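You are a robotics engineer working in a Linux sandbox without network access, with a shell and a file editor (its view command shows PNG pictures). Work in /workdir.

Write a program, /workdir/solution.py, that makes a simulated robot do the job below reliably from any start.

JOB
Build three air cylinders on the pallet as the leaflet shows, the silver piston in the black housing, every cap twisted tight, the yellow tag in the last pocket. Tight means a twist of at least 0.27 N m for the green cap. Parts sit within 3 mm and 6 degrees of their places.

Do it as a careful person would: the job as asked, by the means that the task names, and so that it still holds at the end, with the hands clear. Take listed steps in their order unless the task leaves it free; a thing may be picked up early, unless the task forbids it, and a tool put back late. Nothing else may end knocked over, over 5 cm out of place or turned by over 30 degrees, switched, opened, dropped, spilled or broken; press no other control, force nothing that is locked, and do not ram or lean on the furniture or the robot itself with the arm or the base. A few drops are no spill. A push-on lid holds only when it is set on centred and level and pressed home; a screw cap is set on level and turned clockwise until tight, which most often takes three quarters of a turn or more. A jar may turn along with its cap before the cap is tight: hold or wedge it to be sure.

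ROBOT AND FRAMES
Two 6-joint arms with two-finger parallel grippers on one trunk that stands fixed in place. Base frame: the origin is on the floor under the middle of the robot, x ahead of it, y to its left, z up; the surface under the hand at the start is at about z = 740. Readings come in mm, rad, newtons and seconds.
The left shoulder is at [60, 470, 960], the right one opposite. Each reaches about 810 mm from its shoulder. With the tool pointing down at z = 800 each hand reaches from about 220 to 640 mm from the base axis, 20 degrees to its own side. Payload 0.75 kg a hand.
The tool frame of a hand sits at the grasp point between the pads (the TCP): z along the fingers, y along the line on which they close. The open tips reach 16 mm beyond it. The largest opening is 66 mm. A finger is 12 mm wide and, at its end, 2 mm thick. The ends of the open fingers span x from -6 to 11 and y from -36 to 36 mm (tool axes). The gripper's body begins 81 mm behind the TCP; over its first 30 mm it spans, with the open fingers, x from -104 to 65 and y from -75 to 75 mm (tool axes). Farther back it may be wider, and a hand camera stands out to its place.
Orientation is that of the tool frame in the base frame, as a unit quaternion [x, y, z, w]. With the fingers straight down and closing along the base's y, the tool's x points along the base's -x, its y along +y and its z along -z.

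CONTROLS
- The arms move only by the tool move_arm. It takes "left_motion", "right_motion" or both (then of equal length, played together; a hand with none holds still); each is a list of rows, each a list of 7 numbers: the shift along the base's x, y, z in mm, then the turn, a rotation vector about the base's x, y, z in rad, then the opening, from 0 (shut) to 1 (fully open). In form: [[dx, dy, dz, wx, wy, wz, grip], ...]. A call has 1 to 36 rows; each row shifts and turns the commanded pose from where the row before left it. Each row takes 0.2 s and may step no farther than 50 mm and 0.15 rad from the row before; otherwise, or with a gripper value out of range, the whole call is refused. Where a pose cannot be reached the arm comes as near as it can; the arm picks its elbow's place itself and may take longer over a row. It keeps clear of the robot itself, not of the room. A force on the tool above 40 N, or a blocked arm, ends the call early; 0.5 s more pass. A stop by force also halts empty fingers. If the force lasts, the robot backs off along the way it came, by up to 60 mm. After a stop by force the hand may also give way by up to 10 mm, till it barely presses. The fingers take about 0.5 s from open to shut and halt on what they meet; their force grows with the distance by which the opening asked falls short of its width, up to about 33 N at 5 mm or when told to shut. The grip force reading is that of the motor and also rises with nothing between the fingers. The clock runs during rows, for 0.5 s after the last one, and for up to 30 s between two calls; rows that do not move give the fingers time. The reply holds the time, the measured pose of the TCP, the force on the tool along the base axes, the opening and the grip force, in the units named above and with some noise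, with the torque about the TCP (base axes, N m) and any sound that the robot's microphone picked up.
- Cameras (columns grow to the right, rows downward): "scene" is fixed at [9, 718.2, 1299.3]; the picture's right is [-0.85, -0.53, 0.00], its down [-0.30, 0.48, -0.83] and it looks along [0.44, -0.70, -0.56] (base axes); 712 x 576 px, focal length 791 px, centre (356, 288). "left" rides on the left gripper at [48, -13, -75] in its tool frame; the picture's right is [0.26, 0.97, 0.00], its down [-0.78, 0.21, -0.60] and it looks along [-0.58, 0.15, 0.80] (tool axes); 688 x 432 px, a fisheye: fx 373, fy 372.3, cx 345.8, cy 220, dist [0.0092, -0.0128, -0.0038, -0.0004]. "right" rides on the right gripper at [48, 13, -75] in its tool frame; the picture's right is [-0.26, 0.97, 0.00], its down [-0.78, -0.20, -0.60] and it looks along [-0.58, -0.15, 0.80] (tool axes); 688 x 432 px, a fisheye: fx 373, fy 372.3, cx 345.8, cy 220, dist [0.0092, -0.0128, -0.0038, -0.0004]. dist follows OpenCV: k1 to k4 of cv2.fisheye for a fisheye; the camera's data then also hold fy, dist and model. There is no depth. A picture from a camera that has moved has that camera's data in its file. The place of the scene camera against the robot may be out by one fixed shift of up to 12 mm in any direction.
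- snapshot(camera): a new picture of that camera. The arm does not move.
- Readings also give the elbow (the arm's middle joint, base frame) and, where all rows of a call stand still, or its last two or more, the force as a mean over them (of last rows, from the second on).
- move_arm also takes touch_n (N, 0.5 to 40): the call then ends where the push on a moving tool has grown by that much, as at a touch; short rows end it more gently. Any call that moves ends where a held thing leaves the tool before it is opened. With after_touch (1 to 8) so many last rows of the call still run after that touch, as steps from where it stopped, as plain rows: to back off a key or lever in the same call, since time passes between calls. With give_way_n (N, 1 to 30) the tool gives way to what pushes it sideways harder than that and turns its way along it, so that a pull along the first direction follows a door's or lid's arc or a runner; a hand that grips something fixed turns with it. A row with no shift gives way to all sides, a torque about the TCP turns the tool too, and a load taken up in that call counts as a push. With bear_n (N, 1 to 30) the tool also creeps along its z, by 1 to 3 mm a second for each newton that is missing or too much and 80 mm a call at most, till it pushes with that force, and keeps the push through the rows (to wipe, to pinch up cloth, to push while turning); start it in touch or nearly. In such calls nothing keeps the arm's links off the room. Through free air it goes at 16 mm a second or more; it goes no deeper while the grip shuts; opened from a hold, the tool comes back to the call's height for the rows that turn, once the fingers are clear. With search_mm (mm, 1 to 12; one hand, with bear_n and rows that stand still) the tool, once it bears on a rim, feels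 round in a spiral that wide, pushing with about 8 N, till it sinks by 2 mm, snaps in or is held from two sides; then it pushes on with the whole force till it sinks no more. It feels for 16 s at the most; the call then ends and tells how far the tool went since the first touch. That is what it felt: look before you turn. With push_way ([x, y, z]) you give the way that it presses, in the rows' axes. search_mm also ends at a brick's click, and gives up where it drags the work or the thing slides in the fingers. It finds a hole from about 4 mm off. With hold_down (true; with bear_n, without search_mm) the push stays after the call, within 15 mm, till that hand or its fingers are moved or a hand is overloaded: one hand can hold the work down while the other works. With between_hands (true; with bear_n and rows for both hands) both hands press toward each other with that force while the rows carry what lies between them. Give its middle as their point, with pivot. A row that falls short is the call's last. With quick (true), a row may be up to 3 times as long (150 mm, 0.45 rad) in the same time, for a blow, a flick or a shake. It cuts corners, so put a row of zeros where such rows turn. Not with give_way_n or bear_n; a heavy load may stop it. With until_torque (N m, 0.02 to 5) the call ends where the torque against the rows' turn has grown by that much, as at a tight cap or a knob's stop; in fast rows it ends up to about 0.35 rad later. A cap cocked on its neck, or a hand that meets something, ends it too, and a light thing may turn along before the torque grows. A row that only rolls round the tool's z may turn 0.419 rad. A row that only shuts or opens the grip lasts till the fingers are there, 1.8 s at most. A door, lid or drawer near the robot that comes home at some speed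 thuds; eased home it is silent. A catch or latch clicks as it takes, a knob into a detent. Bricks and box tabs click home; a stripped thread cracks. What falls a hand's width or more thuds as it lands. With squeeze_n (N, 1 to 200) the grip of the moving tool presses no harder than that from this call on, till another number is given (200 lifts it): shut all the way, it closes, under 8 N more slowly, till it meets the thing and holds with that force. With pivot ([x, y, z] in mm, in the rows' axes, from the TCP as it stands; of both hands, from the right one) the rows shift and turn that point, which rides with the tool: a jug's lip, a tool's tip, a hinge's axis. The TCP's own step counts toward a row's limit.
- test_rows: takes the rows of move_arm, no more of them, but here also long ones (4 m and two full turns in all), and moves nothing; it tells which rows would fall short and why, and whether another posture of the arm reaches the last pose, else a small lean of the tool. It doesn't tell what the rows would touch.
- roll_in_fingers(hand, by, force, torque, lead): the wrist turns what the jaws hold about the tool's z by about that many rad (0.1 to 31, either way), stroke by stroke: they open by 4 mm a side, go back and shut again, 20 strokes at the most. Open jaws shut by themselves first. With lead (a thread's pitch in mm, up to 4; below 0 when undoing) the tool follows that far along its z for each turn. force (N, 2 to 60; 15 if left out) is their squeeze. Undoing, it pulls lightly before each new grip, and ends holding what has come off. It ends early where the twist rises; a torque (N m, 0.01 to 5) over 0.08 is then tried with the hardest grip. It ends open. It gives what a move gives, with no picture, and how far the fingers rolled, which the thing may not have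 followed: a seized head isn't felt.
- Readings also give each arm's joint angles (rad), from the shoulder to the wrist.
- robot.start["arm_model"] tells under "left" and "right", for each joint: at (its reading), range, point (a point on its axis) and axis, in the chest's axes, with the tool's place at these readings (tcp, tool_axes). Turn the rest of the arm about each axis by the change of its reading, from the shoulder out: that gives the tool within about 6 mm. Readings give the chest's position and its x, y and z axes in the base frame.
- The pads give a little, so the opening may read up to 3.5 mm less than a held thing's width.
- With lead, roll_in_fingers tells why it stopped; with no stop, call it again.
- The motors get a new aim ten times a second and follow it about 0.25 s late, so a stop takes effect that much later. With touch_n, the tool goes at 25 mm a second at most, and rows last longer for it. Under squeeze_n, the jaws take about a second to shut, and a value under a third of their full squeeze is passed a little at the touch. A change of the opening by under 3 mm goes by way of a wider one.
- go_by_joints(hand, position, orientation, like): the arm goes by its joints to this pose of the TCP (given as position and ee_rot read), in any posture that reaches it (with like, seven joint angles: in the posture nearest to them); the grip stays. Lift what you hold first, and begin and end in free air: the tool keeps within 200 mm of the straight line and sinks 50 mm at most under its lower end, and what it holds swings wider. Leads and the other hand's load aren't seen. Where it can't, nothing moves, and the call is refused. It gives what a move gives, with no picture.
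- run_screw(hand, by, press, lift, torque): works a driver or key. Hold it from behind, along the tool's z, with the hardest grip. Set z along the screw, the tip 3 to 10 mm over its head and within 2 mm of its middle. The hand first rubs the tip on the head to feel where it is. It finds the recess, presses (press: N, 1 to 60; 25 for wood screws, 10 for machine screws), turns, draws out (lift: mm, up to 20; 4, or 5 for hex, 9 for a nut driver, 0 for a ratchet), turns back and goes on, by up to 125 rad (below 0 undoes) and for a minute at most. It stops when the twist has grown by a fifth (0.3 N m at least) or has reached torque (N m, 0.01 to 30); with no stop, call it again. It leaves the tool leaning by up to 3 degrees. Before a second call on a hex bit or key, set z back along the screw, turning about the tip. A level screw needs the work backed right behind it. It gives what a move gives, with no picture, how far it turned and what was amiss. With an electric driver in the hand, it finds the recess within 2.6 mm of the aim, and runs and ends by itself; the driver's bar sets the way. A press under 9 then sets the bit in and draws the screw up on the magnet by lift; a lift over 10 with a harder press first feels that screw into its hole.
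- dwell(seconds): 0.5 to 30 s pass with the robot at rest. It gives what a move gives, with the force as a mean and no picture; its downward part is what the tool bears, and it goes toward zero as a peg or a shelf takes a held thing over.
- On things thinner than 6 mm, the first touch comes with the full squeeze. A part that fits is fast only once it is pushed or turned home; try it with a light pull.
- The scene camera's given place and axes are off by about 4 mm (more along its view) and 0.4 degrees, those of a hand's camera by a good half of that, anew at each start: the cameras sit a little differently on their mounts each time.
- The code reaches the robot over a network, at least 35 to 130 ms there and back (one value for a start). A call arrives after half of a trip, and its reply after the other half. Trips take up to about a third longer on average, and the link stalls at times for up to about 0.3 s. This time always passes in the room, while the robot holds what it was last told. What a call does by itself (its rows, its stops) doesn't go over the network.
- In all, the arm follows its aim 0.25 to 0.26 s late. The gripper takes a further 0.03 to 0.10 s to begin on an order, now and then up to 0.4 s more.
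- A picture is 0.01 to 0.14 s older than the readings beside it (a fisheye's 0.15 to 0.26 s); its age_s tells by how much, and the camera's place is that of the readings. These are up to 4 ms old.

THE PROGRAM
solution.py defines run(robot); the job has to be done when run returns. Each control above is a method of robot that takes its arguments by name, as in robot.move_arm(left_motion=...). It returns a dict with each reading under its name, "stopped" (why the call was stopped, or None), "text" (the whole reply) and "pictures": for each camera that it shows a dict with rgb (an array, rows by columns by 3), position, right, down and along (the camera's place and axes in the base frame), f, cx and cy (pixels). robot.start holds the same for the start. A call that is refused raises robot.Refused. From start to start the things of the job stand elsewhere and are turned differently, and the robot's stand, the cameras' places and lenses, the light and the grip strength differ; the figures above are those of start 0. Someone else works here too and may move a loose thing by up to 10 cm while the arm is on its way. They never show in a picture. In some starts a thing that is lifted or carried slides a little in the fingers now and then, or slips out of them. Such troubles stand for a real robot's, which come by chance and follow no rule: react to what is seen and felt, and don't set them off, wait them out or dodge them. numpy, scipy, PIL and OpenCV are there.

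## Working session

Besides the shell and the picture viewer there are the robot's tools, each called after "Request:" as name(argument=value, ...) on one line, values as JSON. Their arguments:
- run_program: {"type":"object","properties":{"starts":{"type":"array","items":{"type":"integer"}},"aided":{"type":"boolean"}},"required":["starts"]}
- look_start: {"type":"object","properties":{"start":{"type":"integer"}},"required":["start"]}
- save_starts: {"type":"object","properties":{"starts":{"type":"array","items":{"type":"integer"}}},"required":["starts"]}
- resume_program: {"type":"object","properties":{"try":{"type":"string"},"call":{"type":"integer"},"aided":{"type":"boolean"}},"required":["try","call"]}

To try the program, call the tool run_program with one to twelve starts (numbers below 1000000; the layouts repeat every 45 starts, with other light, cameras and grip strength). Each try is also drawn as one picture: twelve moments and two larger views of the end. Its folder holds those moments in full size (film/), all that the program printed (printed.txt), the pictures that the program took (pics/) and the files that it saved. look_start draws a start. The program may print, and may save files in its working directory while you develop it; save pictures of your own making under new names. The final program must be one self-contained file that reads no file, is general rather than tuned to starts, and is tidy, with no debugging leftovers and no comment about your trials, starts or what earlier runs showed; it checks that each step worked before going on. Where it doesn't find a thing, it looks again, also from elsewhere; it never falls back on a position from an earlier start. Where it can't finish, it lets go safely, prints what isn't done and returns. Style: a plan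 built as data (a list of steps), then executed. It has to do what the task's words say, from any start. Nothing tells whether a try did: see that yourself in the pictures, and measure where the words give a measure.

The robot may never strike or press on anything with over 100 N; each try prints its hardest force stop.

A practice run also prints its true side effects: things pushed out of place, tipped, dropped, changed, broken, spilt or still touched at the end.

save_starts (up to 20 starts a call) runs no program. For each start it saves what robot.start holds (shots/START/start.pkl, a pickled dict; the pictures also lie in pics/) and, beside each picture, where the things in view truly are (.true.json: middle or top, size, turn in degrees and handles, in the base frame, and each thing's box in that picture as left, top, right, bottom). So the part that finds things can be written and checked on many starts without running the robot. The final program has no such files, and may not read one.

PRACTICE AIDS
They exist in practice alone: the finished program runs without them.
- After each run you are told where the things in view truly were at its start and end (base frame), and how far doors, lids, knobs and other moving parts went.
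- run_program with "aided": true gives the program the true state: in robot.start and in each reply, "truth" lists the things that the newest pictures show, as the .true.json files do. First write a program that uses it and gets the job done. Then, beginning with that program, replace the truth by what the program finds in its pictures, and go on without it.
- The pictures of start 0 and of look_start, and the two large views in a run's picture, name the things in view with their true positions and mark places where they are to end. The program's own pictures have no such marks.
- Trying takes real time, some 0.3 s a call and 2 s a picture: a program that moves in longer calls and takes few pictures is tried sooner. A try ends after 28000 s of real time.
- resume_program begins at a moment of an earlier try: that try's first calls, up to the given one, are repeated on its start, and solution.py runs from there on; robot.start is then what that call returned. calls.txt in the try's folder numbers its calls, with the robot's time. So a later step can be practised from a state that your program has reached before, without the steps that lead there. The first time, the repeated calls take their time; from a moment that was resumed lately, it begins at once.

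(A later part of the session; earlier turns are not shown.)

```bash
cd /workdir; show(){ awk -v p="$2" '$0~"===== tighten the cylinder \\("p{f=1} f' runs/043_start$1/log.txt | grep -v "refine\|marks" | cut -c1-200 | head -$3; }; show 34 "back left" 90
```

```text
===== tighten the cylinder (back left pocket) call 298 sim 491 real 948
298 plan cylinder 2.3 left [-0. 10. -0. 10.] None
 sight cylinder 0.70 [482.25  77.82 785.4 ] [0.81 0.   0.  ] 0 red housing [476, 81, 783] y-107.0 t0 | black piston [475, 81, 784] y-74.0 t0 | bronze spring [476, 80, 786] y61.0 t0 | green cap [475, 8
  capped 0.71 73 76 [-1.9  -0.22  2.18 -0.7   4.23  0.  ] THETA 0 dz 16 tilt 0 4 housing yaw -107.0
  capped 0.70 75 76 [-0.42 -0.35  0.55 -0.84  4.4   0.  ] THETA 0 dz 16 tilt 0 4 housing yaw -107.0
306  pick error [-0.26  1.85 -2.66] opening 55.4
309  pick error [-0.48  0.1   0.5 ]
310  shut 38.8 [ 6.1  -0.09 26.62]
316  side 64 74 [-0.79  4.08  2.79 -0.16 -0.08 -0.  ]
318  side 62 74 [-0.29 -0.56  0.3  -0.12 -0.13 -0.  ]
320  side error [-0.22 -0.25 -0.94] proud 2.7
  capped 0.72 75 76 [-0.72 -0.3   2.89 -2.41  4.66 -0.  ] THETA 1 dz 16 tilt 0 4 housing yaw -100.0
  capped 0.72 74 76 [-0.41  0.09  2.49 -2.13  3.99 -0.  ] THETA 1 dz 15 tilt 1 4 housing yaw -100.0
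334  regrip error [ 0.16 -0.22 -1.18]
  capped 0.71 73 76 [-0.62 -0.39  2.71 -2.45  4.23 -0.  ] THETA 1 dz 16 tilt 1 4 housing yaw -100.0
338  regrip error [-0.1  -0.11 -0.27]
339  shut 39.0
341  rubbed [ 0.48  0.48 -0.26] [-6.5  9.9  0.5]
  peek THETA 0 dz 13 tilt 1 1 housing yaw -100.0
373  TWIST 2 1 -2 3 -1 -0 0 2 4 4 0 0 2 1 7 8 15 16 12 13 13 12 10 19 24 26 27 29 30 30 30 free 0.01 
373 RETRY the fingers slip on the cap before it is tight
  capped 0.74 75 76 [ 0.4  -0.04  0.36 -1.6   0.99  0.  ] THETA -3 dz 13 tilt 0 0 housing yaw -101.0
  capped 0.73 74 76 [ 0.32  0.11  0.34 -1.97  0.66 -0.  ] THETA -3 dz 12 tilt 0 0 housing yaw -101.0
382  regrip error [-0.04 -0.41 -0.37]
383  shut 38.6
390  TWIST 44 35 27 29 40 50 free 0.04 
  capped 0.73 75 76 [-0.03  0.08  0.41 -1.72  0.84 -0.  ] THETA -3 dz 13 tilt 1 1 housing yaw -102.0
  capped 0.65 64 69 [ 0.76  0.78 -0.17 -1.18  0.32 -0.  ] THETA -3 dz 12 tilt 1 1 housing yaw -102.0
401  regrip error [-0.13 -1.52 -0.33]
402  shut 39.1
  pocket None 0.50 48 48 [ 0.03 -0.41  0.93] [439.67  22.93 263.27]
  held cylinder 44 45 [-0.62  0.21  0.1   0.51  0.38 -0.08] [ 6.55  0.27 28.47]
  lined True [-0.01 -0.05  0.  ]
  sunk [-0.32 -0.03 -2.73] [-4.6  4.8  1.9] lean 10
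413  pushed cylinder [ 1.6  -1.24 -4.17] [-0.7 -0.2  3.8]
419  check cylinder None 0.71 75 76 [ 1.03 -1.32 -0.33 -0.09  0.92  0.  ] 1.00 THETA -2 dz 13 tilt 0 0 housing yaw -109.0
RESULT True red housing [477, 79, 783] y-109.0 t0 | black piston [476, 80, 784] y-76.0 t0 | bronze spring [478, 79, 786] y58.0 t0 | green cap [477, 79, 796] y-167.0 t0
===== fit the green cap (back right pocket) call 419 sim 645 real 1234
419 plan green cap 3.3 left [ 15.  30. -30.  30.] None
 sight green cap 0.72 [340.7  171.21 765.  ] [ 0.81 -1.62  0.  ] 0 green cap [334, 174, 765] y-82.0 t0
427  pick error [ 0.59 -0.49 -0.2 ] opening 51.8
428  shut 38.6 [ 9.37 -0.05 19.8 ]
  pocket None 0.39 96 160 [ 0.15 -1.98 -0.92] [439.66  22.79 263.25]
  held green cap 49 55 [-0.5  -0.09  0.3   1.16 -0.34 -0.69] [ 8.88 -0.15 20.1 ]
  lined True [0.15 0.09 0.  ]
  sunk [ 0.7  -0.56  0.56] [-8.6  9.5  4.3] lean 30
443  check green cap None 0.69 60 76 [ 1.02 -2.69  1.72 -2.5  -4.3   0.  ] 1.00 THETA -1 dz 16 tilt 0 4 housing yaw 120.0
RESULT True bronze spring [462, -38, 786] y60.0 t0 | black housing [462, -38, 783] y120.0 t0 | silver piston [462, -37, 784] y138.0 t0 | green cap [463, -38, 799] y-179.0 t4
===== tighten the cylinder (back right pocket) call 443 sim 680 real 1283
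443 plan cylinder 2.7 right [15. 10. 45. 10.] None
 sight cylinder 0.66 [471.53 -40.27 785.4 ] [4.06 0.81 0.  ] 0 bronze spring [462, -38, 786] y60.0 t0 | black housing [462, -38, 783] y120.0 t0 | silver piston [462, -37, 784] y138.0 t0 | green cap [4
  capped 0.64 70 76 [-3.33 -0.08  3.35 -1.21 -4.06  0.  ] THETA -1 dz 16 tilt 0 4 housing yaw 120.0
  capped 0.72 72 76 [ 0.54 -0.02  0.29 -0.62 -3.49 -0.  ] THETA -1 dz 16 tilt 0 4 housing yaw 120.0
450  pick error [ 0.76 -0.43  1.52] opening 54.1
451  shut 38.8 [ 7.34 -0.01 27.74]
457  side 53 74 [-1.38 -2.    2.15  1.05 -0.53  0.  ]
459  side 54 74 [ 0.23 -0.09  0.38  0.49 -0.45 -0.  ]
461  side error [-0.65  0.42 -0.65] proud 3.6
  capped 0.72 75 76 [-0.95 -0.61  1.47 -4.26 -2.7  -0.  ] THETA 0 dz 16 tilt 1 5 housing yaw 97.0
  capped 0.70 73 76 [-1.05 -0.57  1.28 -4.36 -2.3   0.  ] THETA 0 dz 15 tilt 1 5 housing yaw 97.0
471  regrip error [-1.05  0.05 -0.42]
472  shut 38.7
474  rubbed [ 0.99  1.05 -0.08] [ 8.5 14.6  4. ]
  peek THETA 1 dz 13 tilt 1 1 housing yaw 97.0
495  TWIST 6 8 8 10 7 9 9 9 10 16 24 32 30 31 36 38 35 32 23 33 free 0.08 
495 RETRY the fingers slip on the cap before it is tight
  capped 0.73 76 76 [-1.43 -0.15 -1.45 -1.25 -1.06  0.  ] THETA 59 dz 13 tilt 1 1 housing yaw 96.0
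  capped 0.71 76 76 [-1.13  0.11 -1.56 -0.66 -0.68  0.  ] THETA 59 dz 12 tilt 1 1 housing yaw 96.0
506  regrip error [-0.42 -0.52 -0.13]
507  shut 38.5
542  TWIST 27 22 40 49 47 35 32 34 38 13 18 -6 -2 2 1 -1 -0 1 -2 3 1 3 -0 1 2 4 3 -4 -1 2 6 2 1 0 free 0.11 
542 RETRY the cap turns but does not take
  capped 0.11 68 72 [-3.08 -8.93 -3.02 10.22 -0.25 -0.02] THETA 60 dz 11 tilt 27 27 housing yaw 92.0
  capped 0.26 26 76 [-2.42 -8.58 -2.35  6.39 -0.76 -0.  ] THETA 60 dz 11 tilt 27 27 housing yaw 92.0
552 RETRY the cap is not to be seen
  capped 0.13 49 72 [-3.09 -9.28 -2.85  4.48  7.22 -0.08] THETA 60 dz 11 tilt 27 27 housing yaw 92.0
  capped 0.26 42 72 [-3.08 -8.13 -3.39 16.33  2.71  0.21] THETA 60 dz 11 tilt 27 27 housing yaw 92.0
563  regrip error [ 0.08 -0.02  0.76]
564  shut 0.2
564 RETRY the right hand does not hold the cylinder
  capped 0.10 22 68 [-0.85 -9.12 -1.87  3.84  0.59 -0.04] THETA 59 dz 12 tilt 26 26 housing yaw 88.0
569 RETRY the cap is not to be seen
  capped 0.06 2 76 [ 0.3  -0.02 -0.4   0.18  0.48 -0.  ] THETA 59 dz 11 tilt 26 26 housing yaw 88.0
574 RETRY the cap is not to be seen
  capped 0.21 15 76 [-7.85 -2.59  1.58  3.46 -3.2   0.01] THETA 59 dz 12 tilt 25 25 housing yaw 88.0
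579 RETRY the cap is not to be seen
  capped 0.22 10 76 [-6.61 -1.91  1.38  2.52 -2.78 -0.  ] THETA 59 dz 11 tilt 25 25 housing yaw 88.0
584 RETRY the cap is not to be seen
  capped 0.22 16 76 [-7.54 -3.22 -0.78  3.15 -2.18 -0.02] THETA 59 dz 11 tilt 25 25 housing yaw 88.0
589 RETRY the cap is not to be seen
```

```bash
cd /workdir && show(){ awk -v p="$2" '$0~"===== tighten the cylinder \\("p{f=1} f' runs/043_start$1/log.txt | grep -v "refine\|marks" | cut -c1-200 | head -$3; }; show 18 "front right" 62; echo; show 16 "back right" 32
```

```text
===== tighten the cylinder (front right pocket) call 548 sim 836 real 1668
548 plan cylinder 1.1 right [45.  0. 45.  0.] None
 sight cylinder 0.69 [ 394.17 -152.43  785.4 ] [0.81 0.   0.  ] 0 bronze spring [392, -151, 786] y-91.0 t0 | silver housing [393, -150, 783] y-91.0 t0 | black piston [393, -150, 784] y7.0 t0 | green c
  capped 0.71 76 76 [-1.19 -1.11  2.8  -5.72 -1.71 -0.01] THETA -7 dz 16 tilt 0 6 housing yaw -91.0
  capped 0.71 76 76 [ 0.46 -0.32  0.05 -5.72 -1.17  0.01] THETA -7 dz 16 tilt 0 6 housing yaw -91.0
554  pick error [-0.03 -0.26 -1.31] opening 48.9
555  shut 38.5 [ 3.51  0.02 25.13]
561  side 32 38 [ 1.96 -1.67  3.51  0.13 -0.12  0.  ]
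563  side 30 38 [-0.41  0.19 -0.05  0.14  0.11 -0.  ]
565  side error [-0.33 -0.69  1.6 ] proud 2.8
  capped 0.69 69 76 [-1.31 -0.55  2.31 -4.8   3.76 -0.  ] THETA -7 dz 15 tilt 0 6 housing yaw -143.0
  capped 0.68 56 76 [-1.22 -0.09  2.1  -3.72  3.73 -0.  ] THETA -7 dz 16 tilt 0 6 housing yaw -143.0
577  regrip error [-0.39 -0.64 -0.39]
578  shut 38.9
580  rubbed [1.05 0.86 0.43] [ 9.2 13.1  4.5]
  peek THETA -7 dz 15 tilt 0 7 housing yaw -143.0
615  TWIST -1 6 3 6 2 1 3 3 2 1 1 5 7 3 1 3 0 4 3 0 4 6 6 1 2 1 -2 1 4 3 2 5 9 -3 free 0.02 
615 RETRY the cap turns but does not take
  capped 0.73 73 76 [-0.02  3.67  3.19  3.79 -0.28  0.  ] THETA 9 dz 16 tilt 0 6 housing yaw -143.0
  capped 0.73 69 76 [-0.49  3.65  3.29  3.77 -0.37 -0.  ] THETA 8 dz 16 tilt 0 6 housing yaw -143.0
628  regrip error [-0.39  1.14  0.95]
  capped 0.72 65 76 [0.39 4.05 3.47 4.33 0.56 0.  ] THETA 8 dz 16 tilt 0 6 housing yaw -143.0
631  regrip error [-0.67 -0.39  1.05]
  capped 0.72 69 76 [0.02 3.51 3.72 4.06 0.27 0.  ] THETA 8 dz 16 tilt 0 6 housing yaw -143.0
634  regrip error [-0.16  0.76 -0.11]
635  shut 39.0
637  rubbed [1.37 1.17 1.27] [ 8.4 12.8  4.6]
  peek THETA 8 dz 16 tilt 0 8 housing yaw -143.0
672  TWIST 4 6 4 7 0 6 4 2 5 5 2 2 8 7 4 2 5 5 3 3 6 4 0 -1 5 -0 0 5 2 3 0 2 1 -1 free 0.05 
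672 RETRY the cap turns but does not take
  capped 0.71 73 76 [-0.54  0.3  -0.11  2.    0.72  0.  ] THETA 24 dz 13 tilt 1 1 housing yaw -143.0
  capped 0.71 72 76 [-0.24 -0.02 -0.28  1.36  0.3  -0.  ] THETA 24 dz 13 tilt 1 1 housing yaw -143.0
681  regrip error [-0.53 -0.79 -0.77]
682  shut 38.6
  capped 0.73 73 76 [-0.15 -0.01 -0.03 -1.95 -1.4   0.  ] THETA 24 dz 13 tilt 1 1 housing yaw -143.0
  capped 0.73 66 76 [-0.25  0.2  -0.62 -0.64 -1.06  0.  ] THETA 24 dz 13 tilt 0 0 housing yaw -143.0
691  regrip error [0.83 0.64 0.95]
692  shut 38.7
  capped 0.72 71 76 [-0.62 -0.11  0.13 -2.1  -0.51 -0.  ] THETA 24 dz 13 tilt 0 0 housing yaw -143.0
  capped 0.71 73 76 [-0.39 -0.36  0.05 -1.58  0.1   0.  ] THETA 24 dz 13 tilt 0 0 housing yaw -143.0
705  regrip error [-0.95  0.01 -0.88]
  capped 0.71 67 76 [-0.54  0.22 -0.67 -0.57 -0.66 -0.  ] THETA 24 dz 13 tilt 0 0 housing yaw -143.0
709  regrip error [ 0.84 -0.46  0.62]
710  shut 38.9
712  rubbed [0.38 0.78 2.8 ] [ 7.2 11.6  4. ]
  peek THETA 24 dz 13 tilt 0 0 housing yaw -143.0
740  TWIST 5 5 7 9 9 4 3 6 7 10 20 22 23 29 29 30 21 26 27 34 41 25 29 13 22 16 30 free 0.05 
740 RETRY the fingers slip on the cap before it is tight
742 RETRY the left hand does not hold the cylinder
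744 RETRY the left hand does not hold the cylinder
746 RETRY the left hand does not hold the cylinder
748 RETRY the left hand does not hold the cylinder
750 RETRY the left hand does not hold the cylinder
752 RETRY the left hand does not hold the cylinder
754 RETRY the left hand does not hold the cylinder
758 SETBACK the left hand does not hold the cylinder
loose
===== tighten the cylinder (front right pocket) call 780 sim 1107 real 2240
loose 
  black piston [ 374.78 -145.72  744.07] tilt 124 0.42
802 SETBACK it has fallen apart
===== clear the green cap (front right pocket) call 802 sim 1146 real 2322

===== tighten the cylinder (back right pocket) call 429 sim 660 real 1274
429 plan cylinder 0.9 left [-15.   0. -15.   0.] None
 sight cylinder 0.69 [422.24  98.81 785.4 ] [0.81 0.81 0.  ] 0 black housing [421, 96, 783] y111.0 t0 | silver piston [421, 96, 784] y162.0 t0 | bronze spring [421, 97, 786] y-66.0 t0 | green cap [421
  capped 0.70 70 76 [-1.47 -0.1   2.85  4.8   4.13  0.  ] THETA -1 dz 16 tilt 0 6 housing yaw 111.0
  capped 0.68 73 76 [-0.29  0.52 -0.12  4.56  4.26 -0.  ] THETA -1 dz 16 tilt 0 6 housing yaw 111.0
435  pick error [-1.14  0.76 -0.04] opening 54.3
436  shut 39.0 [ 2.59 -0.03 26.55]
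442  side 11 74 [-0.05  1.14 -5.16  0.12 -0.07 -0.  ]
442 RETRY the right hand does not make out the housing
445  side 15 74 [-0.92  2.46 -6.02  0.14  0.08 -0.  ]
445 RETRY the right hand does not make out the housing
448  side 13 74 [-0.73  4.27 -5.72  0.05 -0.02  0.  ]
448 RETRY the right hand does not make out the housing
452 SETBACK the right hand does not make out the housing
  SLID cylinder 28 52 [-0.34  0.59 12.02 -1.06 -0.34  0.01] [ 2.25  0.56 38.57]
456  set down [-0.42 -1.82 -2.95] tilt 1 [ 0.9 -0.9  3.4]
===== tighten the cylinder (back right pocket) call 461 sim 711 real 1352
461 plan cylinder 0.5 left [30.  0. 30.  0.] None
 sight cylinder 0.23 [239.27  96.6  754.4 ] [-9.75 -5.69 -0.  ] 0 green cap [242, 104, 744] y-22.0 t0
loose
485 SETBACK no cylinder could be taken where one had been seen
===== tighten the cylinder (back right pocket) call 485 sim 743 real 1416
loose 
  black housing [420.61  99.48 787.5 ] tilt 0 0.44 
  green cap [242.42 105.58 744.  ] tilt 0 0.83 
  green cap [277.5  300.08 765.  ] tilt 0 0.78
507 SETBACK it has fallen apart
===== clear the green cap (back right pocket) call 507 sim 780 real 1492
===== clear the silver piston (back right pocket) call 507 sim 780 real 1492
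===== clear the spring (back right pocket) call 507 sim 780 real 1492
===== fit the black housing (back right pocket) call 507 sim 780 real 1492
507 plan black housing 0.5 left [15.  0. 15.  0.] None
```

```bash
cd /workdir; wc -l src/*; cat src/k_twist.py
```

```text
   125 src/a_geometry.py
   247 src/b_view.py
   272 src/c_arm.py
   179 src/d_pallet.py
   287 src/e_parts.py
    53 src/f_room.py
    81 src/g_survey.py
   360 src/h_bench.py
   229 src/i_planner.py
   250 src/j_handling.py
   168 src/k_twist.py
   153 src/l_job.py
  2404 total


# ---------------------------------------------------------------------------- tightening a cap

MEETING = np.array([340.0, 50.0, 900.0])  # where one hand holds a cylinder's foot for the other, y to its own side
SIDE_HEADING, SIDE_GRIP, SIDE_GRIP_HEIGHT = 97 * DEG, np.array([TIP[0], 0.0, 11.0]), 6.0
RIM_GRIP_DEPTH, CENTRING_HEIGHT, CARRYING_HEIGHT = 2.5, 20.5, 12.0
RUB_RADIUS, TWIST_STEP, TWIST_STEPS, RAMP_STEPS = 4.0, 4 * DEG, 33, 14
# Torques in N m: what the wrist takes to turn a free cap at the most, and how much more it takes
# once the cap draws down, while weak fingers slip on it, once it is tight and at its stop.
FREE_TORQUE, RAMP_TORQUE, SLIP_TORQUE, TIGHT_TORQUE, STOP_TORQUE = 0.18, 0.09, 0.22, 0.3, 0.42


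class Twister:
    """Tightens the cap of a lifted cylinder: the other hand holds the housing, which would turn along in its pocket."""

    def __init__(self, handler, pocket, housing):
        self.handler, self.bench, self.load = handler, handler.bench, handler.load
        self.pocket, self.housing = pocket, housing
        self.arm, self.helper = self.load.arm, self.load.arm.other
        self.proud = np.clip(self.load.part.frame[2, 3] - self.load.part.level, 0, PROUD)
        self.hold = self.carrying = None
        self.free = FREE_TORQUE
        self.ramp = self.firm = 0  # in how many steps the cap has drawn down, and has borne the torque of a tight one
        self.jams = 0  # how often it has come to a sudden stop, as it does if the fingers also hold the housing

    def present(self):
        """Holds the cylinder out in the middle, with the fingers closing crosswise to the helper's."""
        foot = MEETING * [1, self.arm.side, 1]
        axes = tool_axes(self.arm.side * (SIDE_HEADING - np.pi / 2), heading_and_lean(self.arm.tool)[1])
        self.carrying = self.load.upright_at(foot, pose(foot, axes))
        self.bench.travel(self.arm, self.carrying)

    def hold_housing(self, attempt):
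        helper, axes = self.helper, tool_axes(self.arm.side * SIDE_HEADING, np.pi / 2)
        frame = shifted(self.load.frame, -self.proud * UP)

        def tool(back):
            return pose(carry(frame, UP * SIDE_GRIP_HEIGHT) - axes @ (SIDE_GRIP + [0, 0, back]), axes)

        self.load.feel()
        helper.set_opening(62)
        if not attempt:
            self.bench.travel(helper, tool(80), rest=0, alone=False)
        for back, doubt, reaches in ((50 + 15 * attempt, 5, (28, 22, 15, 10, 6, 4, 3)), (25, 1.5, (8, 5, 3, 2.5))):
            helper.move(tool(back), step=10, rest=1)
            view = self.bench.look(helper)
            dev.keep('side', view, kind=self.housing.name, frame=frame)  #DBG
            fit = refit(view, self.housing, frame, doubt, doubt, 0.015, reaches)
            dev.log(dev.n(), ' side', fit.matched, fit.shown, twist_between(frame, fit.frame) * [1, 1, 1, 57, 57, 57])  #DBG
            if fit.share < 0.4:
                raise Setback(f"the {helper.name} hand does not make out the housing")
            frame = fit.frame
        helper.move(tool(0), step=7)
        target = carry(tool(0), SIDE_GRIP)
        helper.line_up(SIDE_GRIP, target, 1.2, by=ELBOW, tries=4)
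        helper.relax()
        dev.log(dev.n(), ' side error', carry(helper.tool, SIDE_GRIP) - target, 'proud %.1f' % self.proud)  #DBG
        helper.set_opening(0)
        hold = Load(helper, self.load.part, inverse(helper.tool) @ shifted(self.load.frame, -self.proud * UP),
                    self.load.width)
        hold.feel()
        self.hold = self.handler.load = hold

    def see_cap(self):
        """The frame of a cylinder whose cap is where the hand sees the cap."""
        view = self.bench.look(self.arm)
        dev.keep('cap', view, kind='cylinder', frame=self.hold.frame)  #DBG
        fit = locate_capped(view, self.hold.frame, 8)
        if fit.share < 0.4:
            raise Setback("the cap is not to be seen")
        return fit.frame

    def take_anew(self, axes, target_at, tolerance):
        """Lets go of the cylinder that the helper holds, and pinches it by these axes at a point that goes by its cap."""
        arm, point = self.arm, pinch_point(heading_and_lean(axes)[1])
        arm.relax()
        arm.set_opening(52)
        self.hold.feel()
        above = carry(self.hold.frame, UP * (CYLINDER_HEIGHT + PROUD + 7))
        arm.move(shifted(arm.tool, UP * max(above[2] - lowest_tip(arm.tool), 0)), step=5)
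        arm.move(pose(above + 2 * UP - axes @ point, axes), rest=1)
        cap = self.see_cap()
        arm.move(pose(target_at(cap) - axes @ point, axes), step=4)
        for _ in range(4):
            arm.line_up(point, target_at(cap), 0.7 * tolerance, by=ELBOW, tries=5)
            arm.relax()
            cap = self.see_cap()
            dev.log(dev.n(), ' regrip error', carry(arm.tool, point) - target_at(cap))  #DBG
            if (abs(carry(arm.tool, point) - target_at(cap)) < [1.5 * tolerance, 1.5 * tolerance, tolerance]).all():
                break
        arm.set_opening(0)
        self.load.held = inverse(arm.tool) @ cap
        self.load.held[1, 3] -= carry(inverse(arm.tool), target_at(cap))[1]
        dev.log(dev.n(), ' shut %.1f' % arm.opening)  #DBG
        self.load.feel()

    def along_axis(self, heading):
        return turn(np.cross(UP, self.hold.frame[:3, 2])) @ tool_axes(heading, 0)

    def take_both(self, axes, height):
        """Pinches cap and housing together. They are equally wide, so the flat pads centre one on the other."""
        self.take_anew(axes, lambda cap: np.r_[cap[:2, 3], self.hold.frame[2, 3] + height], 1.5)

    def twist(self, press):
        """Presses on the cap, rubs it round into its seat and turns it clockwise, till it stops or the fingers slip.

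        Returns by how much the torque has risen in the last steps.
        """
        arm, torques = self.arm, []
        pressed = shifted(arm.tool, -press * UP)
        arm.move(pressed, step=2, trust=0)
        if not self.ramp + self.jams:
            rub = [shifted(pressed, RUB_RADIUS * rot_z(k * 45 * DEG)[:, 0] - UP * k / 8) for k in range(12)]
            arm.move(*rub, shifted(pressed, -2 * UP), step=3, trust=0)
            dev.log(dev.n(), ' rubbed', twist_between(pressed, arm.tool)[:3], arm.force); dev.peek(arm); dev.log('  peek', dev.theta(self.hold.frame[:3, 3] + 20 * UP))  #DBG
        for step in range(TWIST_STEPS + RAMP_STEPS):
            arm.send([arm.command @ pose(TIP, rot_z(TWIST_STEP)) @ pose(-TIP)])
            torques.append(-arm.moment @ arm.read[:3, 2])
            free = min(np.median(torques[:6]), self.free)
            rise = np.array(torques[-RAMP_STEPS:]) - free
            if (rise[-1] > STOP_TORQUE or np.sum(rise > SLIP_TORQUE) >= 7
                    or (step >= TWIST_STEPS and rise[-3:].mean() < RAMP_TORQUE)):
                break
        self.free = min(free + 0.03, self.free)  # the next twist may begin under load, in a slightly other posture
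        dev.log(dev.n(), ' TWIST', *['%.0f' % (100 * t) for t in torques], 'free %.2f' % free, dev.sound())  #DBG
        return rise

    def turn_home(self, attempt):
        """Twists the cap till it is tight. One that has not taken twice is centred on the housing first."""
        if attempt > 1 and not self.ramp + self.jams:
            for swing in (np.pi / 2, np.pi):
                self.take_both(self.along_axis(self.arm.side * (SIDE_HEADING - swing)), CENTRING_HEIGHT)
        depth = RIM_GRIP_DEPTH - 0.3 * self.jams
        self.take_anew(self.along_axis(self.arm.bearing(self.hold.frame[:3, 3]) + 60 * DEG),
                       lambda cap: carry(cap, UP * (CYLINDER_HEIGHT - depth)), 0.8)
        rise = self.twist(press=3 + attempt)
        if rise[-3:].mean() < RAMP_TORQUE:
            raise Setback("the cap turns but does not take")
        self.ramp += np.sum((rise > RAMP_TORQUE) & (rise < TIGHT_TORQUE))
        if self.ramp + self.jams < 3:
            self.jams += 1
            raise Setback("the cap has stopped without growing tighter first")
        self.firm += np.sum(rise > TIGHT_TORQUE)
        if rise[-1] < STOP_TORQUE and self.firm < 3:
            raise Setback("the fingers slip on the cap before it is tight")
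        self.bench.tight.add(self.pocket)

    def hand_back(self):
        """Takes the cylinder back from the helper. The hand that is then empty withdraws."""
        try:
            if self.hold:
                persist(lambda attempt: self.take_both(self.carrying[:3, :3], CARRYING_HEIGHT), 4)
                self.handler.load = self.load
        finally:
            empty = self.handler.load.arm.other
            empty.relax()
            empty.set_opening(62)
            empty.move(empty.tool @ pose([0, 0, -80]), step=10)
            self.bench.park(empty)

    def tighten(self):
        self.present()
        try:
            persist(self.hold_housing, 3)
            persist(self.turn_home, 6)
        finally:
            self.hand_back()
```

```bash
cd /workdir; cat src/l_job.py
```

```text
# ---------------------------------------------------------------------------- the job

@dataclass(frozen=True)
class Step:
    action: str
    kind: Kind
    pocket: str

    def __str__(self):
        return f"{self.action} the {self.kind.name} ({self.pocket} pocket)"


CYLINDERS = {"back left": (RED_HOUSING, BLACK_PISTON, SPRING),
             "back right": (BLACK_HOUSING, SILVER_PISTON, SPRING),
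             "front right": (SILVER_HOUSING, BLACK_PISTON, SPRING)}
PLAN = ([Step("fit", kinds[layer], pocket) for layer in range(3) for pocket, kinds in CYLINDERS.items()]
        + [step for pocket in CYLINDERS for step in (Step("fit", CAP, pocket), Step("tighten", CYLINDER, pocket))]
        + [Step("fit", TAG, "front left")])
TRIES, NUDGES = 8, 4


def repair(pocket):
    """The steps that put a cylinder together again after it has fallen apart."""
    shell, *inner = CYLINDERS[pocket]
    return ([Step("clear", kind, pocket) for kind in (CAP, *inner)] + [Step("fit", shell, pocket)]
            + [Step("refit", kind, pocket) for kind in inner] + [Step("fit", CAP, pocket)])


class Builder:
    """Carries out the steps of the plan and checks each."""

    def __init__(self, robot):
        self.bench = Bench(robot, [step.kind for step in PLAN if step.action == "fit"])
        self.handler = Handler(self.bench)
        self.left = list(PLAN)

    def choose(self, kind, pocket):
        """The planner for that loose part of this kind which is the easiest to fit, or is already over the pocket."""
        planners = [Planner(self.bench, part, pocket) for part in self.bench.loose if part.kind is kind]
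        return min(planners, default=None,
                   key=lambda planner: (planner.part.level <= PALLET_TOP, planner.next_move(detours=False).cost))

    def take(self, kind, planner, direct=True):
        """Takes up the planner's part and returns the move to go on with. Where that fails, looks over the table."""
        move = planner and self.handler.approach(planner, direct)
        if not (move and self.handler.pick(planner.part, move.pick)):
            self.bench.look_again([kind], planner and planner.part)
            raise Setback(f"no {kind.name} could be taken where one had been seen")
        return move

    def fetch(self, kind, pocket):
        """Takes a part of this kind into a hand that can put it into the pocket. Returns the grasp for that."""
        planner = self.choose(kind, pocket)
        for _ in range(5):
            move = self.take(kind, planner)
            if move.spot is None:
                return move.put
            self.handler.set_down(move.put, move.spot)
            planner = Planner(self.bench, planner.part, pocket)
        raise Setback(f"the {kind.name} does not come within reach")

    def put_in(self, kind, pocket, put):
        """Puts the held part into its place, and looks whether it sits there. One that should fall in is helped along."""
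        bench = self.bench
        self.handler.insert(put, pocket)
        part = Part(kind, pose(bench.pocket(pocket) + kind.mouth * UP), PALLET_TOP + kind.mouth)
        nudges = NUDGES if kind.drop else 0
        while not bench.inspect(put.arm, kind, pocket):
            dev.log('RESULT', False, dev.near(bench.pocket(pocket) + 10 * UP, 45))  #DBG
            if not nudges:
                bench.loose.append(part)
                raise Setback(f"the {kind.name} does not sit in its place")
            put, nudges = Planner(bench, part, pocket).crosswise(put), nudges - 1
            self.handler.nudge(put, part, pocket)
        dev.log('RESULT', True, dev.near(bench.pocket(pocket) + 10 * UP, 45))  #DBG
        bench.note_fitted(kind, pocket)

    def fit(self, kind, pocket):
        self.put_in(kind, pocket, self.fetch(kind, pocket))

    def refit(self, kind, pocket):
        """Fits the part unless it has stayed in its housing."""
        if self.bench.inspect(self.bench.working, kind, pocket):
            self.bench.note_fitted(kind, pocket)
        else:
            self.fit(kind, pocket)

    def clear(self, kind, pocket):
        """Moves a part of this kind that has fallen on the pallet to the table."""
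        for part in [part for part in self.bench.loose if part.kind is kind and part.level > PEG_TOP and part.believed]:
            move = self.take(kind, Planner(self.bench, part, pocket), direct=False)
            self.handler.set_down(move.put, move.spot)

    def tighten(self, kind, pocket):
        """Lifts the cylinder out, tightens its cap between both hands and puts it back."""
        bench = self.bench
        if bench.filled[pocket]:
            bench.note_lifted(pocket)
        elif pocket not in bench.tight and not any(part.kind is kind and part.believed for part in bench.loose):
            self.left[:0] = repair(pocket)
            bench.note_apart([*CYLINDERS[pocket], CAP])
            raise Setback("it has fallen apart")
        put = self.fetch(kind, pocket)
        if pocket not in bench.tight:
            Twister(self.handler, pocket, CYLINDERS[pocket][0]).tighten()
        self.put_in(kind, pocket, put)

    def recover(self, pocket):
        """Sets down what is still held, or looks where it has fallen."""
        bench, load = self.bench, self.handler.load
        if load and load.is_held:
            move = Planner(bench, load.part, pocket).way_out(load)
            if move.put is None:
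                raise Setback(f"there is no room to set the {load.part.kind.name} down")
            self.handler.set_down(move.put, move.spot)
        elif load:
            self.handler.load = None
            bench.travel(load.arm, load.arm.raised(load.arm.tool, TRAVEL_HEIGHT))
            bench.look_again([load.part.kind])

    def work(self):
        """Carries out the steps that are left, till one has failed too often."""
        setbacks = collections.Counter()
        while self.left and setbacks[self.left[0]] < TRIES:
            step = self.left[0]
            dev.log('=====', step, dev.clock())  #DBG
            try:
                getattr(self, step.action)(step.kind, step.pocket)
                self.left.pop(0)
            except Setback as reason:
                print(f"{step}: {reason}")
                dev.log(dev.n(), 'SETBACK', reason)  #DBG
                setbacks[step] += 1
                self.bench.failures += [self.handler.tried] if self.handler.tried else []
                persist(lambda attempt: self.recover(step.pocket), 4)


def run(robot):
    robot = dev.start(robot)  #DBG
    builder = Builder(robot)
    dev.prepare(builder)  #DBG
    try:
        persist(builder.bench.survey, 3)
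        builder.work()
        for arm in builder.bench.arms:
            builder.bench.park(arm)
    except (Setback, robot.Refused) as reason:
        print(reason)
    for step in builder.left:
        print("not done:", step)
    dev.log('GAVE UP' if builder.left else 'done', dev.clock())  #DBG
```

```bash
cd /workdir; cat src/j_handling.py
```

```text
# ---------------------------------------------------------------------------- handling a part

# Where a part is tried, from the middle of its place as that is seen.
SEARCH = [np.zeros(3)] * 2 + [1.1 * rot_z(k * 144 * DEG)[:, 0] for k in range(5)]


def with_marks(view, frame):
    """A cap's frame, turned so that its x points at one of its marks."""
    yaw, clear = turn_of_marks(view, frame, 15, CAP_HEIGHT, 4)
    dev.log('  marks %.0f %.2f' % (yaw / DEG, clear))  #DBG
    return frame @ pose([0, 0, 0], rot_z(yaw - yaw_of(frame))) if clear > CLEAR_MARKS else frame


def without(view, kind, frame):
    """The view with what this part covers marked as hidden."""
    view = copy.copy(view)
    view.hide(carry(frame, kind.rims), 4)
    return view


@dataclass
class Load:
    """A part in a hand, with its frame in the tool's."""
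    arm: Arm
    part: Part
    held: np.ndarray
    width: float

    @property
    def frame(self):
        return self.arm.tool @ self.held

    def upright_at(self, foot, tool, yaw=None):
        """The pose, turned much like this one, at which the part stands upright with its foot there."""
        axes = turn(np.cross(tool[:3, :3] @ self.held[:3, 2], UP)) @ tool[:3, :3]
        if yaw is not None:
            axes = rot_z(wrap(yaw - yaw_of(axes @ self.held[:3, :3]), THIRD)) @ axes
        return pose(foot - axes @ self.held[:3, 3], axes)

    @property
    def is_held(self):
        return self.width - 3.5 < self.arm.opening < self.width + 2

    def feel(self):
        if not self.is_held:
            raise Setback(f"the {self.arm.name} hand does not hold the {self.part.kind.name}")

    def see(self, view):
        """Corrects where the part sits in the fingers. It has slid down in them if it then fits the view far better."""
        self.feel()
        kind, frame = self.part.kind, self.frame
        dev.keep('held', view, kind=kind.name, frame=frame)  #DBG
        lift, margin = (0.2, 0.2) if kind.drop else (1.0, 0.1)
        fits = [locate(view, kind, shifted(frame, -slide * UP), 5, lift, 0.025)[1] for slide in (0, 3, 6, 9, 12)
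                if slide < kind.grip_depth + 2]
        fit = max(fits, key=lambda fit: fit.share + margin * (fit is fits[0]))
        dev.log('  held' if fit is fits[0] else '  SLID', kind.name, fit.matched, fit.shown, twist_between(self.held, inverse(self.arm.tool) @ fit.frame) * [1, 1, 1, 57, 57, 57], (inverse(self.arm.tool) @ fit.frame)[:3, 3])  #DBG
        self.held = inverse(self.arm.tool) @ (with_marks(view, fit.frame) if kind is CAP else fit.frame)


class Handler:
    """Takes parts up, sets them down and puts them into their places."""

    def __init__(self, bench):
        self.bench = bench
        self.load = self.tried = None  # what is held, and the grasp that was tried last

    def sight(self, view, part):
        """Finds the part in a close view, near where it is thought to be. Returns whether it is there.

        A cap that shows no marks is upside down. Which end of a fallen part is which does not show from above.
        """
        kind, places, reach = part.kind, [part.middle], 13
        dev.keep('sight', view, kind=kind.name, frame=part.frame, level=part.level)  #DBG
        if kind is SPRING:
            places, reach = likely_places([view], kind, part.level, norm(MAP - part.middle[:2]) < 18, 2), 4
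        usual = [frame for place in places for frame in kind.postures(place, part.level, kind.tilts)]
        fallen = [frame for frame in kind.postures(part.middle, part.level, kind.fallen)
                  if (kind is CAP or not part.upright) and frame[:2, 2] @ part.frame[:2, 2] > -0.5]
        for frames in filter(None, (usual, fallen)):
            score, frame = best_frame([view], kind, frames, reach)
            dev.log(' sight', kind.name, '%.2f' % score, kind.middle(frame), kind.middle(frame) - part.middle, round(tilt_of(frame) / DEG), dev.near(part.middle))  #DBG
            if score > kind.least_score:
                part.frame, part.score = frame, max(part.score, score)
                if self.refine(view, part, 2.0) and not (kind.colour is GREENISH and part.upright
                                                         and green_all_round(view, part.frame, kind.height)):
                    return True
        return False

    @staticmethod
    def refine(view, part, doubt):
        if part.kind is CYLINDER and part.upright:
            fit = locate_capped(view, part.frame, 2 * doubt)
        else:
            fit = refit(view, part.kind, part.frame, doubt, 0.2 if part.kind.drop else doubt,
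                        0.003 if part.upright else 0.04, (6, 4, 3, 2.5))
        dev.log('  refine', fit.matched, fit.shown, twist_between(part.frame, fit.frame) * [1, 1, 1, 57, 57, 57], part.kind.middle(fit.frame))  #DBG
        part.frame = with_marks(view, fit.frame) if part.kind is CAP else fit.frame
        return fit.share > 0.35

    def approach(self, planner, direct):
        """Brings a hand over the part and looks, till what it sees bears a move out. None if it finds no such move."""
        move, part = planner.next_move(direct), planner.part
        overheads = self.bench.overheads(part.middle)
        for _ in range(4):
            if move.pick:
                arm, lookout = move.pick.arm, backed_off(move.pick.tool)
                dev.log(dev.n(), 'plan', part.kind.name, '%.1f' % move.cost, move.pick.arm.name, np.array(heading_and_lean(move.pick.tool) + heading_and_lean(move.put.tool)) / DEG, move.spot)  #DBG
            elif overheads:
                arm, lookout = overheads.pop(0)
                dev.log(dev.n(), 'no plan', part.kind.name)  #DBG
            else:
                break
            self.tried = move.pick
            arm.want_opening(MAX_OPENING)
            self.bench.travel(arm, lookout)
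            if not self.sight(self.bench.look(arm), part):
                return None
            move = planner.next_move(direct)
            if move.pick and move.pick.arm is arm and norm(twist_between(lookout, move.pick.tool)[3:]) < 18 * DEG:
                return move
            planner.inertia *= 3
        return None

    def pick(self, part, grasp):
        """Takes the part and lifts it a little. Returns whether the fingers have found it."""
        self.tried, arm, seen = grasp, grasp.arm, part.middle
        arm.want_opening(grasp.opening)
        arm.move(arm.hover(grasp.tool, grasp.entry + 8), step=15, rest=1)
        if not self.refine(self.bench.look(arm), part, 1.0):
            raise Setback(f"the {part.kind.name} is no longer under the hand")
        point = pinch_point(grasp.lean)
        target = carry(grasp.tool, point) + part.middle - seen
        arm.line_up(point, target, 0.7)
        path = arm.sink(point, target[2] - 3.5 * part.lying)
        arm.drive(arm.course(path), path[-1])
        arm.relax()
        dev.log(dev.n(), ' pick error', carry(arm.tool, point) - target, 'opening %.1f' % arm.opening)  #DBG
        if not part.lying and abs(carry(arm.tool, point) - target)[2] > (1.3 if part.kind is CAP else 2.5):
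            arm.line_up(point, target, 1.0, by=ELBOW, tries=4)
            arm.relax()
            dev.log(dev.n(), ' pick error', carry(arm.tool, point) - target)  #DBG
        arm.set_opening(0)
        held = inverse(arm.tool) @ part.frame
        held[1, 3] -= part.kind.middle(held)[1]
        dev.log(dev.n(), ' shut %.1f' % arm.opening, held[:3, 3])  #DBG
        self.load = Load(arm, part, held, grasp.width)
        if not self.load.is_held:
            self.let_go(arm, grasp.opening)
            return False
        self.bench.loose.remove(part)
        arm.move(shifted(arm.tool, 14 * UP), step=5, trust=0)
        return True

    def let_go(self, arm, opening):
        """Opens the fingers and draws them back to where the camera sees the part.

        Tips that cannot open are in a bore, which they would lift, so they are eased out of it first.
        """
        self.load = None
        arm.relax()
        arm.set_opening(opening)
        for _ in range(3):
            if arm.opening < opening - 3:
                dev.log(dev.n(), ' BLOCKED', arm.opening, opening)  #DBG
                arm.set_opening(arm.opening - 3.5)
                arm.move(shifted(arm.tool, 4 * UP), step=2)
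                arm.set_opening(opening)
        tool = arm.tool
        arm.move(shifted(tool, 16 * UP), step=6)
        arm.move(backed_off(tool, 35))
        arm.set_opening(MAX_OPENING)

    def set_down(self, put, spot):
        self.tried, load, kind = put, self.load, self.load.part.kind
        self.bench.travel(load.arm, backed_off(put.tool))
        load.see(self.bench.look(load.arm))
        axes = put.tool[:3, :3] @ load.held[:3, :3]
        tool = kind.resting(axes, spot, TABLE) @ inverse(load.held)
        load.arm.move(shifted(tool, 8 * UP), step=15)
        load.arm.move(shifted(tool, -3 * UP), step=3, trust=0)
        dev.log(dev.n(), ' set down', twist_between(tool, load.arm.tool)[:3], 'tilt %.0f' % (tilt_of(load.frame) / DEG), load.arm.force)  #DBG
        load.part.frame, load.part.level = kind.settled(tool @ load.held, TABLE), TABLE
        self.bench.loose.append(load.part)
        self.let_go(load.arm, min(2 * kind.radius + GAP + 4, MAX_OPENING))

    def insert(self, put, pocket):
        """Lowers the load into its place and lets go; where it sticks, tries again round about."""
        self.tried, load, arm, kind = put, self.load, self.load.arm, self.load.part.kind
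        yaw = self.bench.gaps(pocket) if kind is CAP else None
        mouth = self.bench.pocket(pocket) + UP * kind.mouth
        for attempt, aside in enumerate(SEARCH):
            lookout = load.upright_at(mouth, put.tool, yaw) @ pose([-10 - 8 * (kind is CAP), 0, -42])
            if attempt:
                arm.move(shifted(arm.tool, 12 * UP), lookout, step=10, rest=1)
                self.bench.calibration.loosen_pallet(1.5, 0.7 * DEG)
            else:
                self.bench.travel(arm, lookout)
            view = self.bench.look(arm)
            bare = without(view, kind, load.frame)
            mouth = self.bench.see_pocket(bare, pocket) + UP * kind.mouth
            view.camera = bare.camera
            load.see(view)
            aside = aside + dev.offset(kind, pocket)  #DBG
            if self.push_in(load.upright_at(mouth + aside, put.tool, yaw), mouth + aside):
                return self.let_go(arm, put.opening)
        raise Setback(f"the {kind.name} does not go in")

    def nudge(self, grasp, part, pocket):
        """Shuts the fingers loosely about the housing's axis, so that a part which has stuck there is centred and falls in."""
        arm, point = grasp.arm, pinch_point(grasp.lean)
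        self.bench.travel(arm, backed_off(grasp.tool, 40))
        view = self.bench.look(arm)
        view.hide(carry(part.frame, np.r_[ring(10, 0), ring(12, part.kind.height)]))
        target = np.r_[self.bench.see_pocket(view, pocket)[:2], NUDGE_HEIGHT]
        arm.want_opening(2 * RADIUS)
        arm.move(arm.hover(shifted(grasp.tool, target - carry(grasp.tool, point)), part.kind.height + 4), step=15)
        arm.line_up(point, target, 0.5)
        path = arm.sink(point, target[2])
        arm.drive(arm.course(path), path[-1])
        arm.relax()
        arm.set_opening(grasp.width + 0.7)
        dev.log(dev.n(), ' nudged', carry(arm.tool, point) - target, arm.opening, arm.name, np.array(heading_and_lean(grasp.tool)) / DEG)  #DBG
        self.let_go(arm, 2 * RADIUS)

    def push_in(self, tool, mouth):
        """Takes the load's foot to the mouth and down from there. Returns whether it may be let go.

        A piston or spring that catches on the edge of the bore slides in once it is free, and a cap is seated later.
        """
        load, arm, kind, foot = self.load, self.load.arm, self.load.part.kind, self.load.held[:3, 3]
        arm.move(arm.hover(tool, 8), step=10)
        lined = arm.line_up(foot, mouth + 0.8 * UP, 0.4)
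        dev.log('  lined', lined, (lambda q: arm.place_of(q, foot) - mouth)(arm.sink(foot, mouth[2])[-1]))  #DBG
        path = arm.sink(foot, mouth[2] - (2.5 if kind is CAP else 4), step=3)
        arm.drive(arm.course(path), path[-1], trust=0)
        dev.log('  sunk', load.frame[:3, 3] - mouth, arm.force, 'lean %.0f' % (heading_and_lean(tool)[1] / DEG))  #DBG
        load.feel()
        depth = mouth[2] - load.frame[2, 3]
        if kind.drop and depth > 2.5:
            rim = mouth[2] - kind.mouth + RIM - PALLET_TOP
            arm.move(shifted(arm.tool, -UP * np.clip(lowest_tip(arm.tool) - rim - 2.5, 0, 9 - depth)), step=2.5, trust=0)
        if kind.mouth:
            return True
        if -2 < depth < POCKET_DEPTH - 0.5:
            arm.move(shifted(arm.tool, mouth - load.frame[:3, 3] - UP * (POCKET_DEPTH + 2.5)), step=2.5, trust=0)
        dev.log(dev.n(), ' pushed', kind.name, load.frame[:3, 3] - mouth, arm.force)  #DBG
        return mouth[2] - load.frame[2, 3] > 2.4
```

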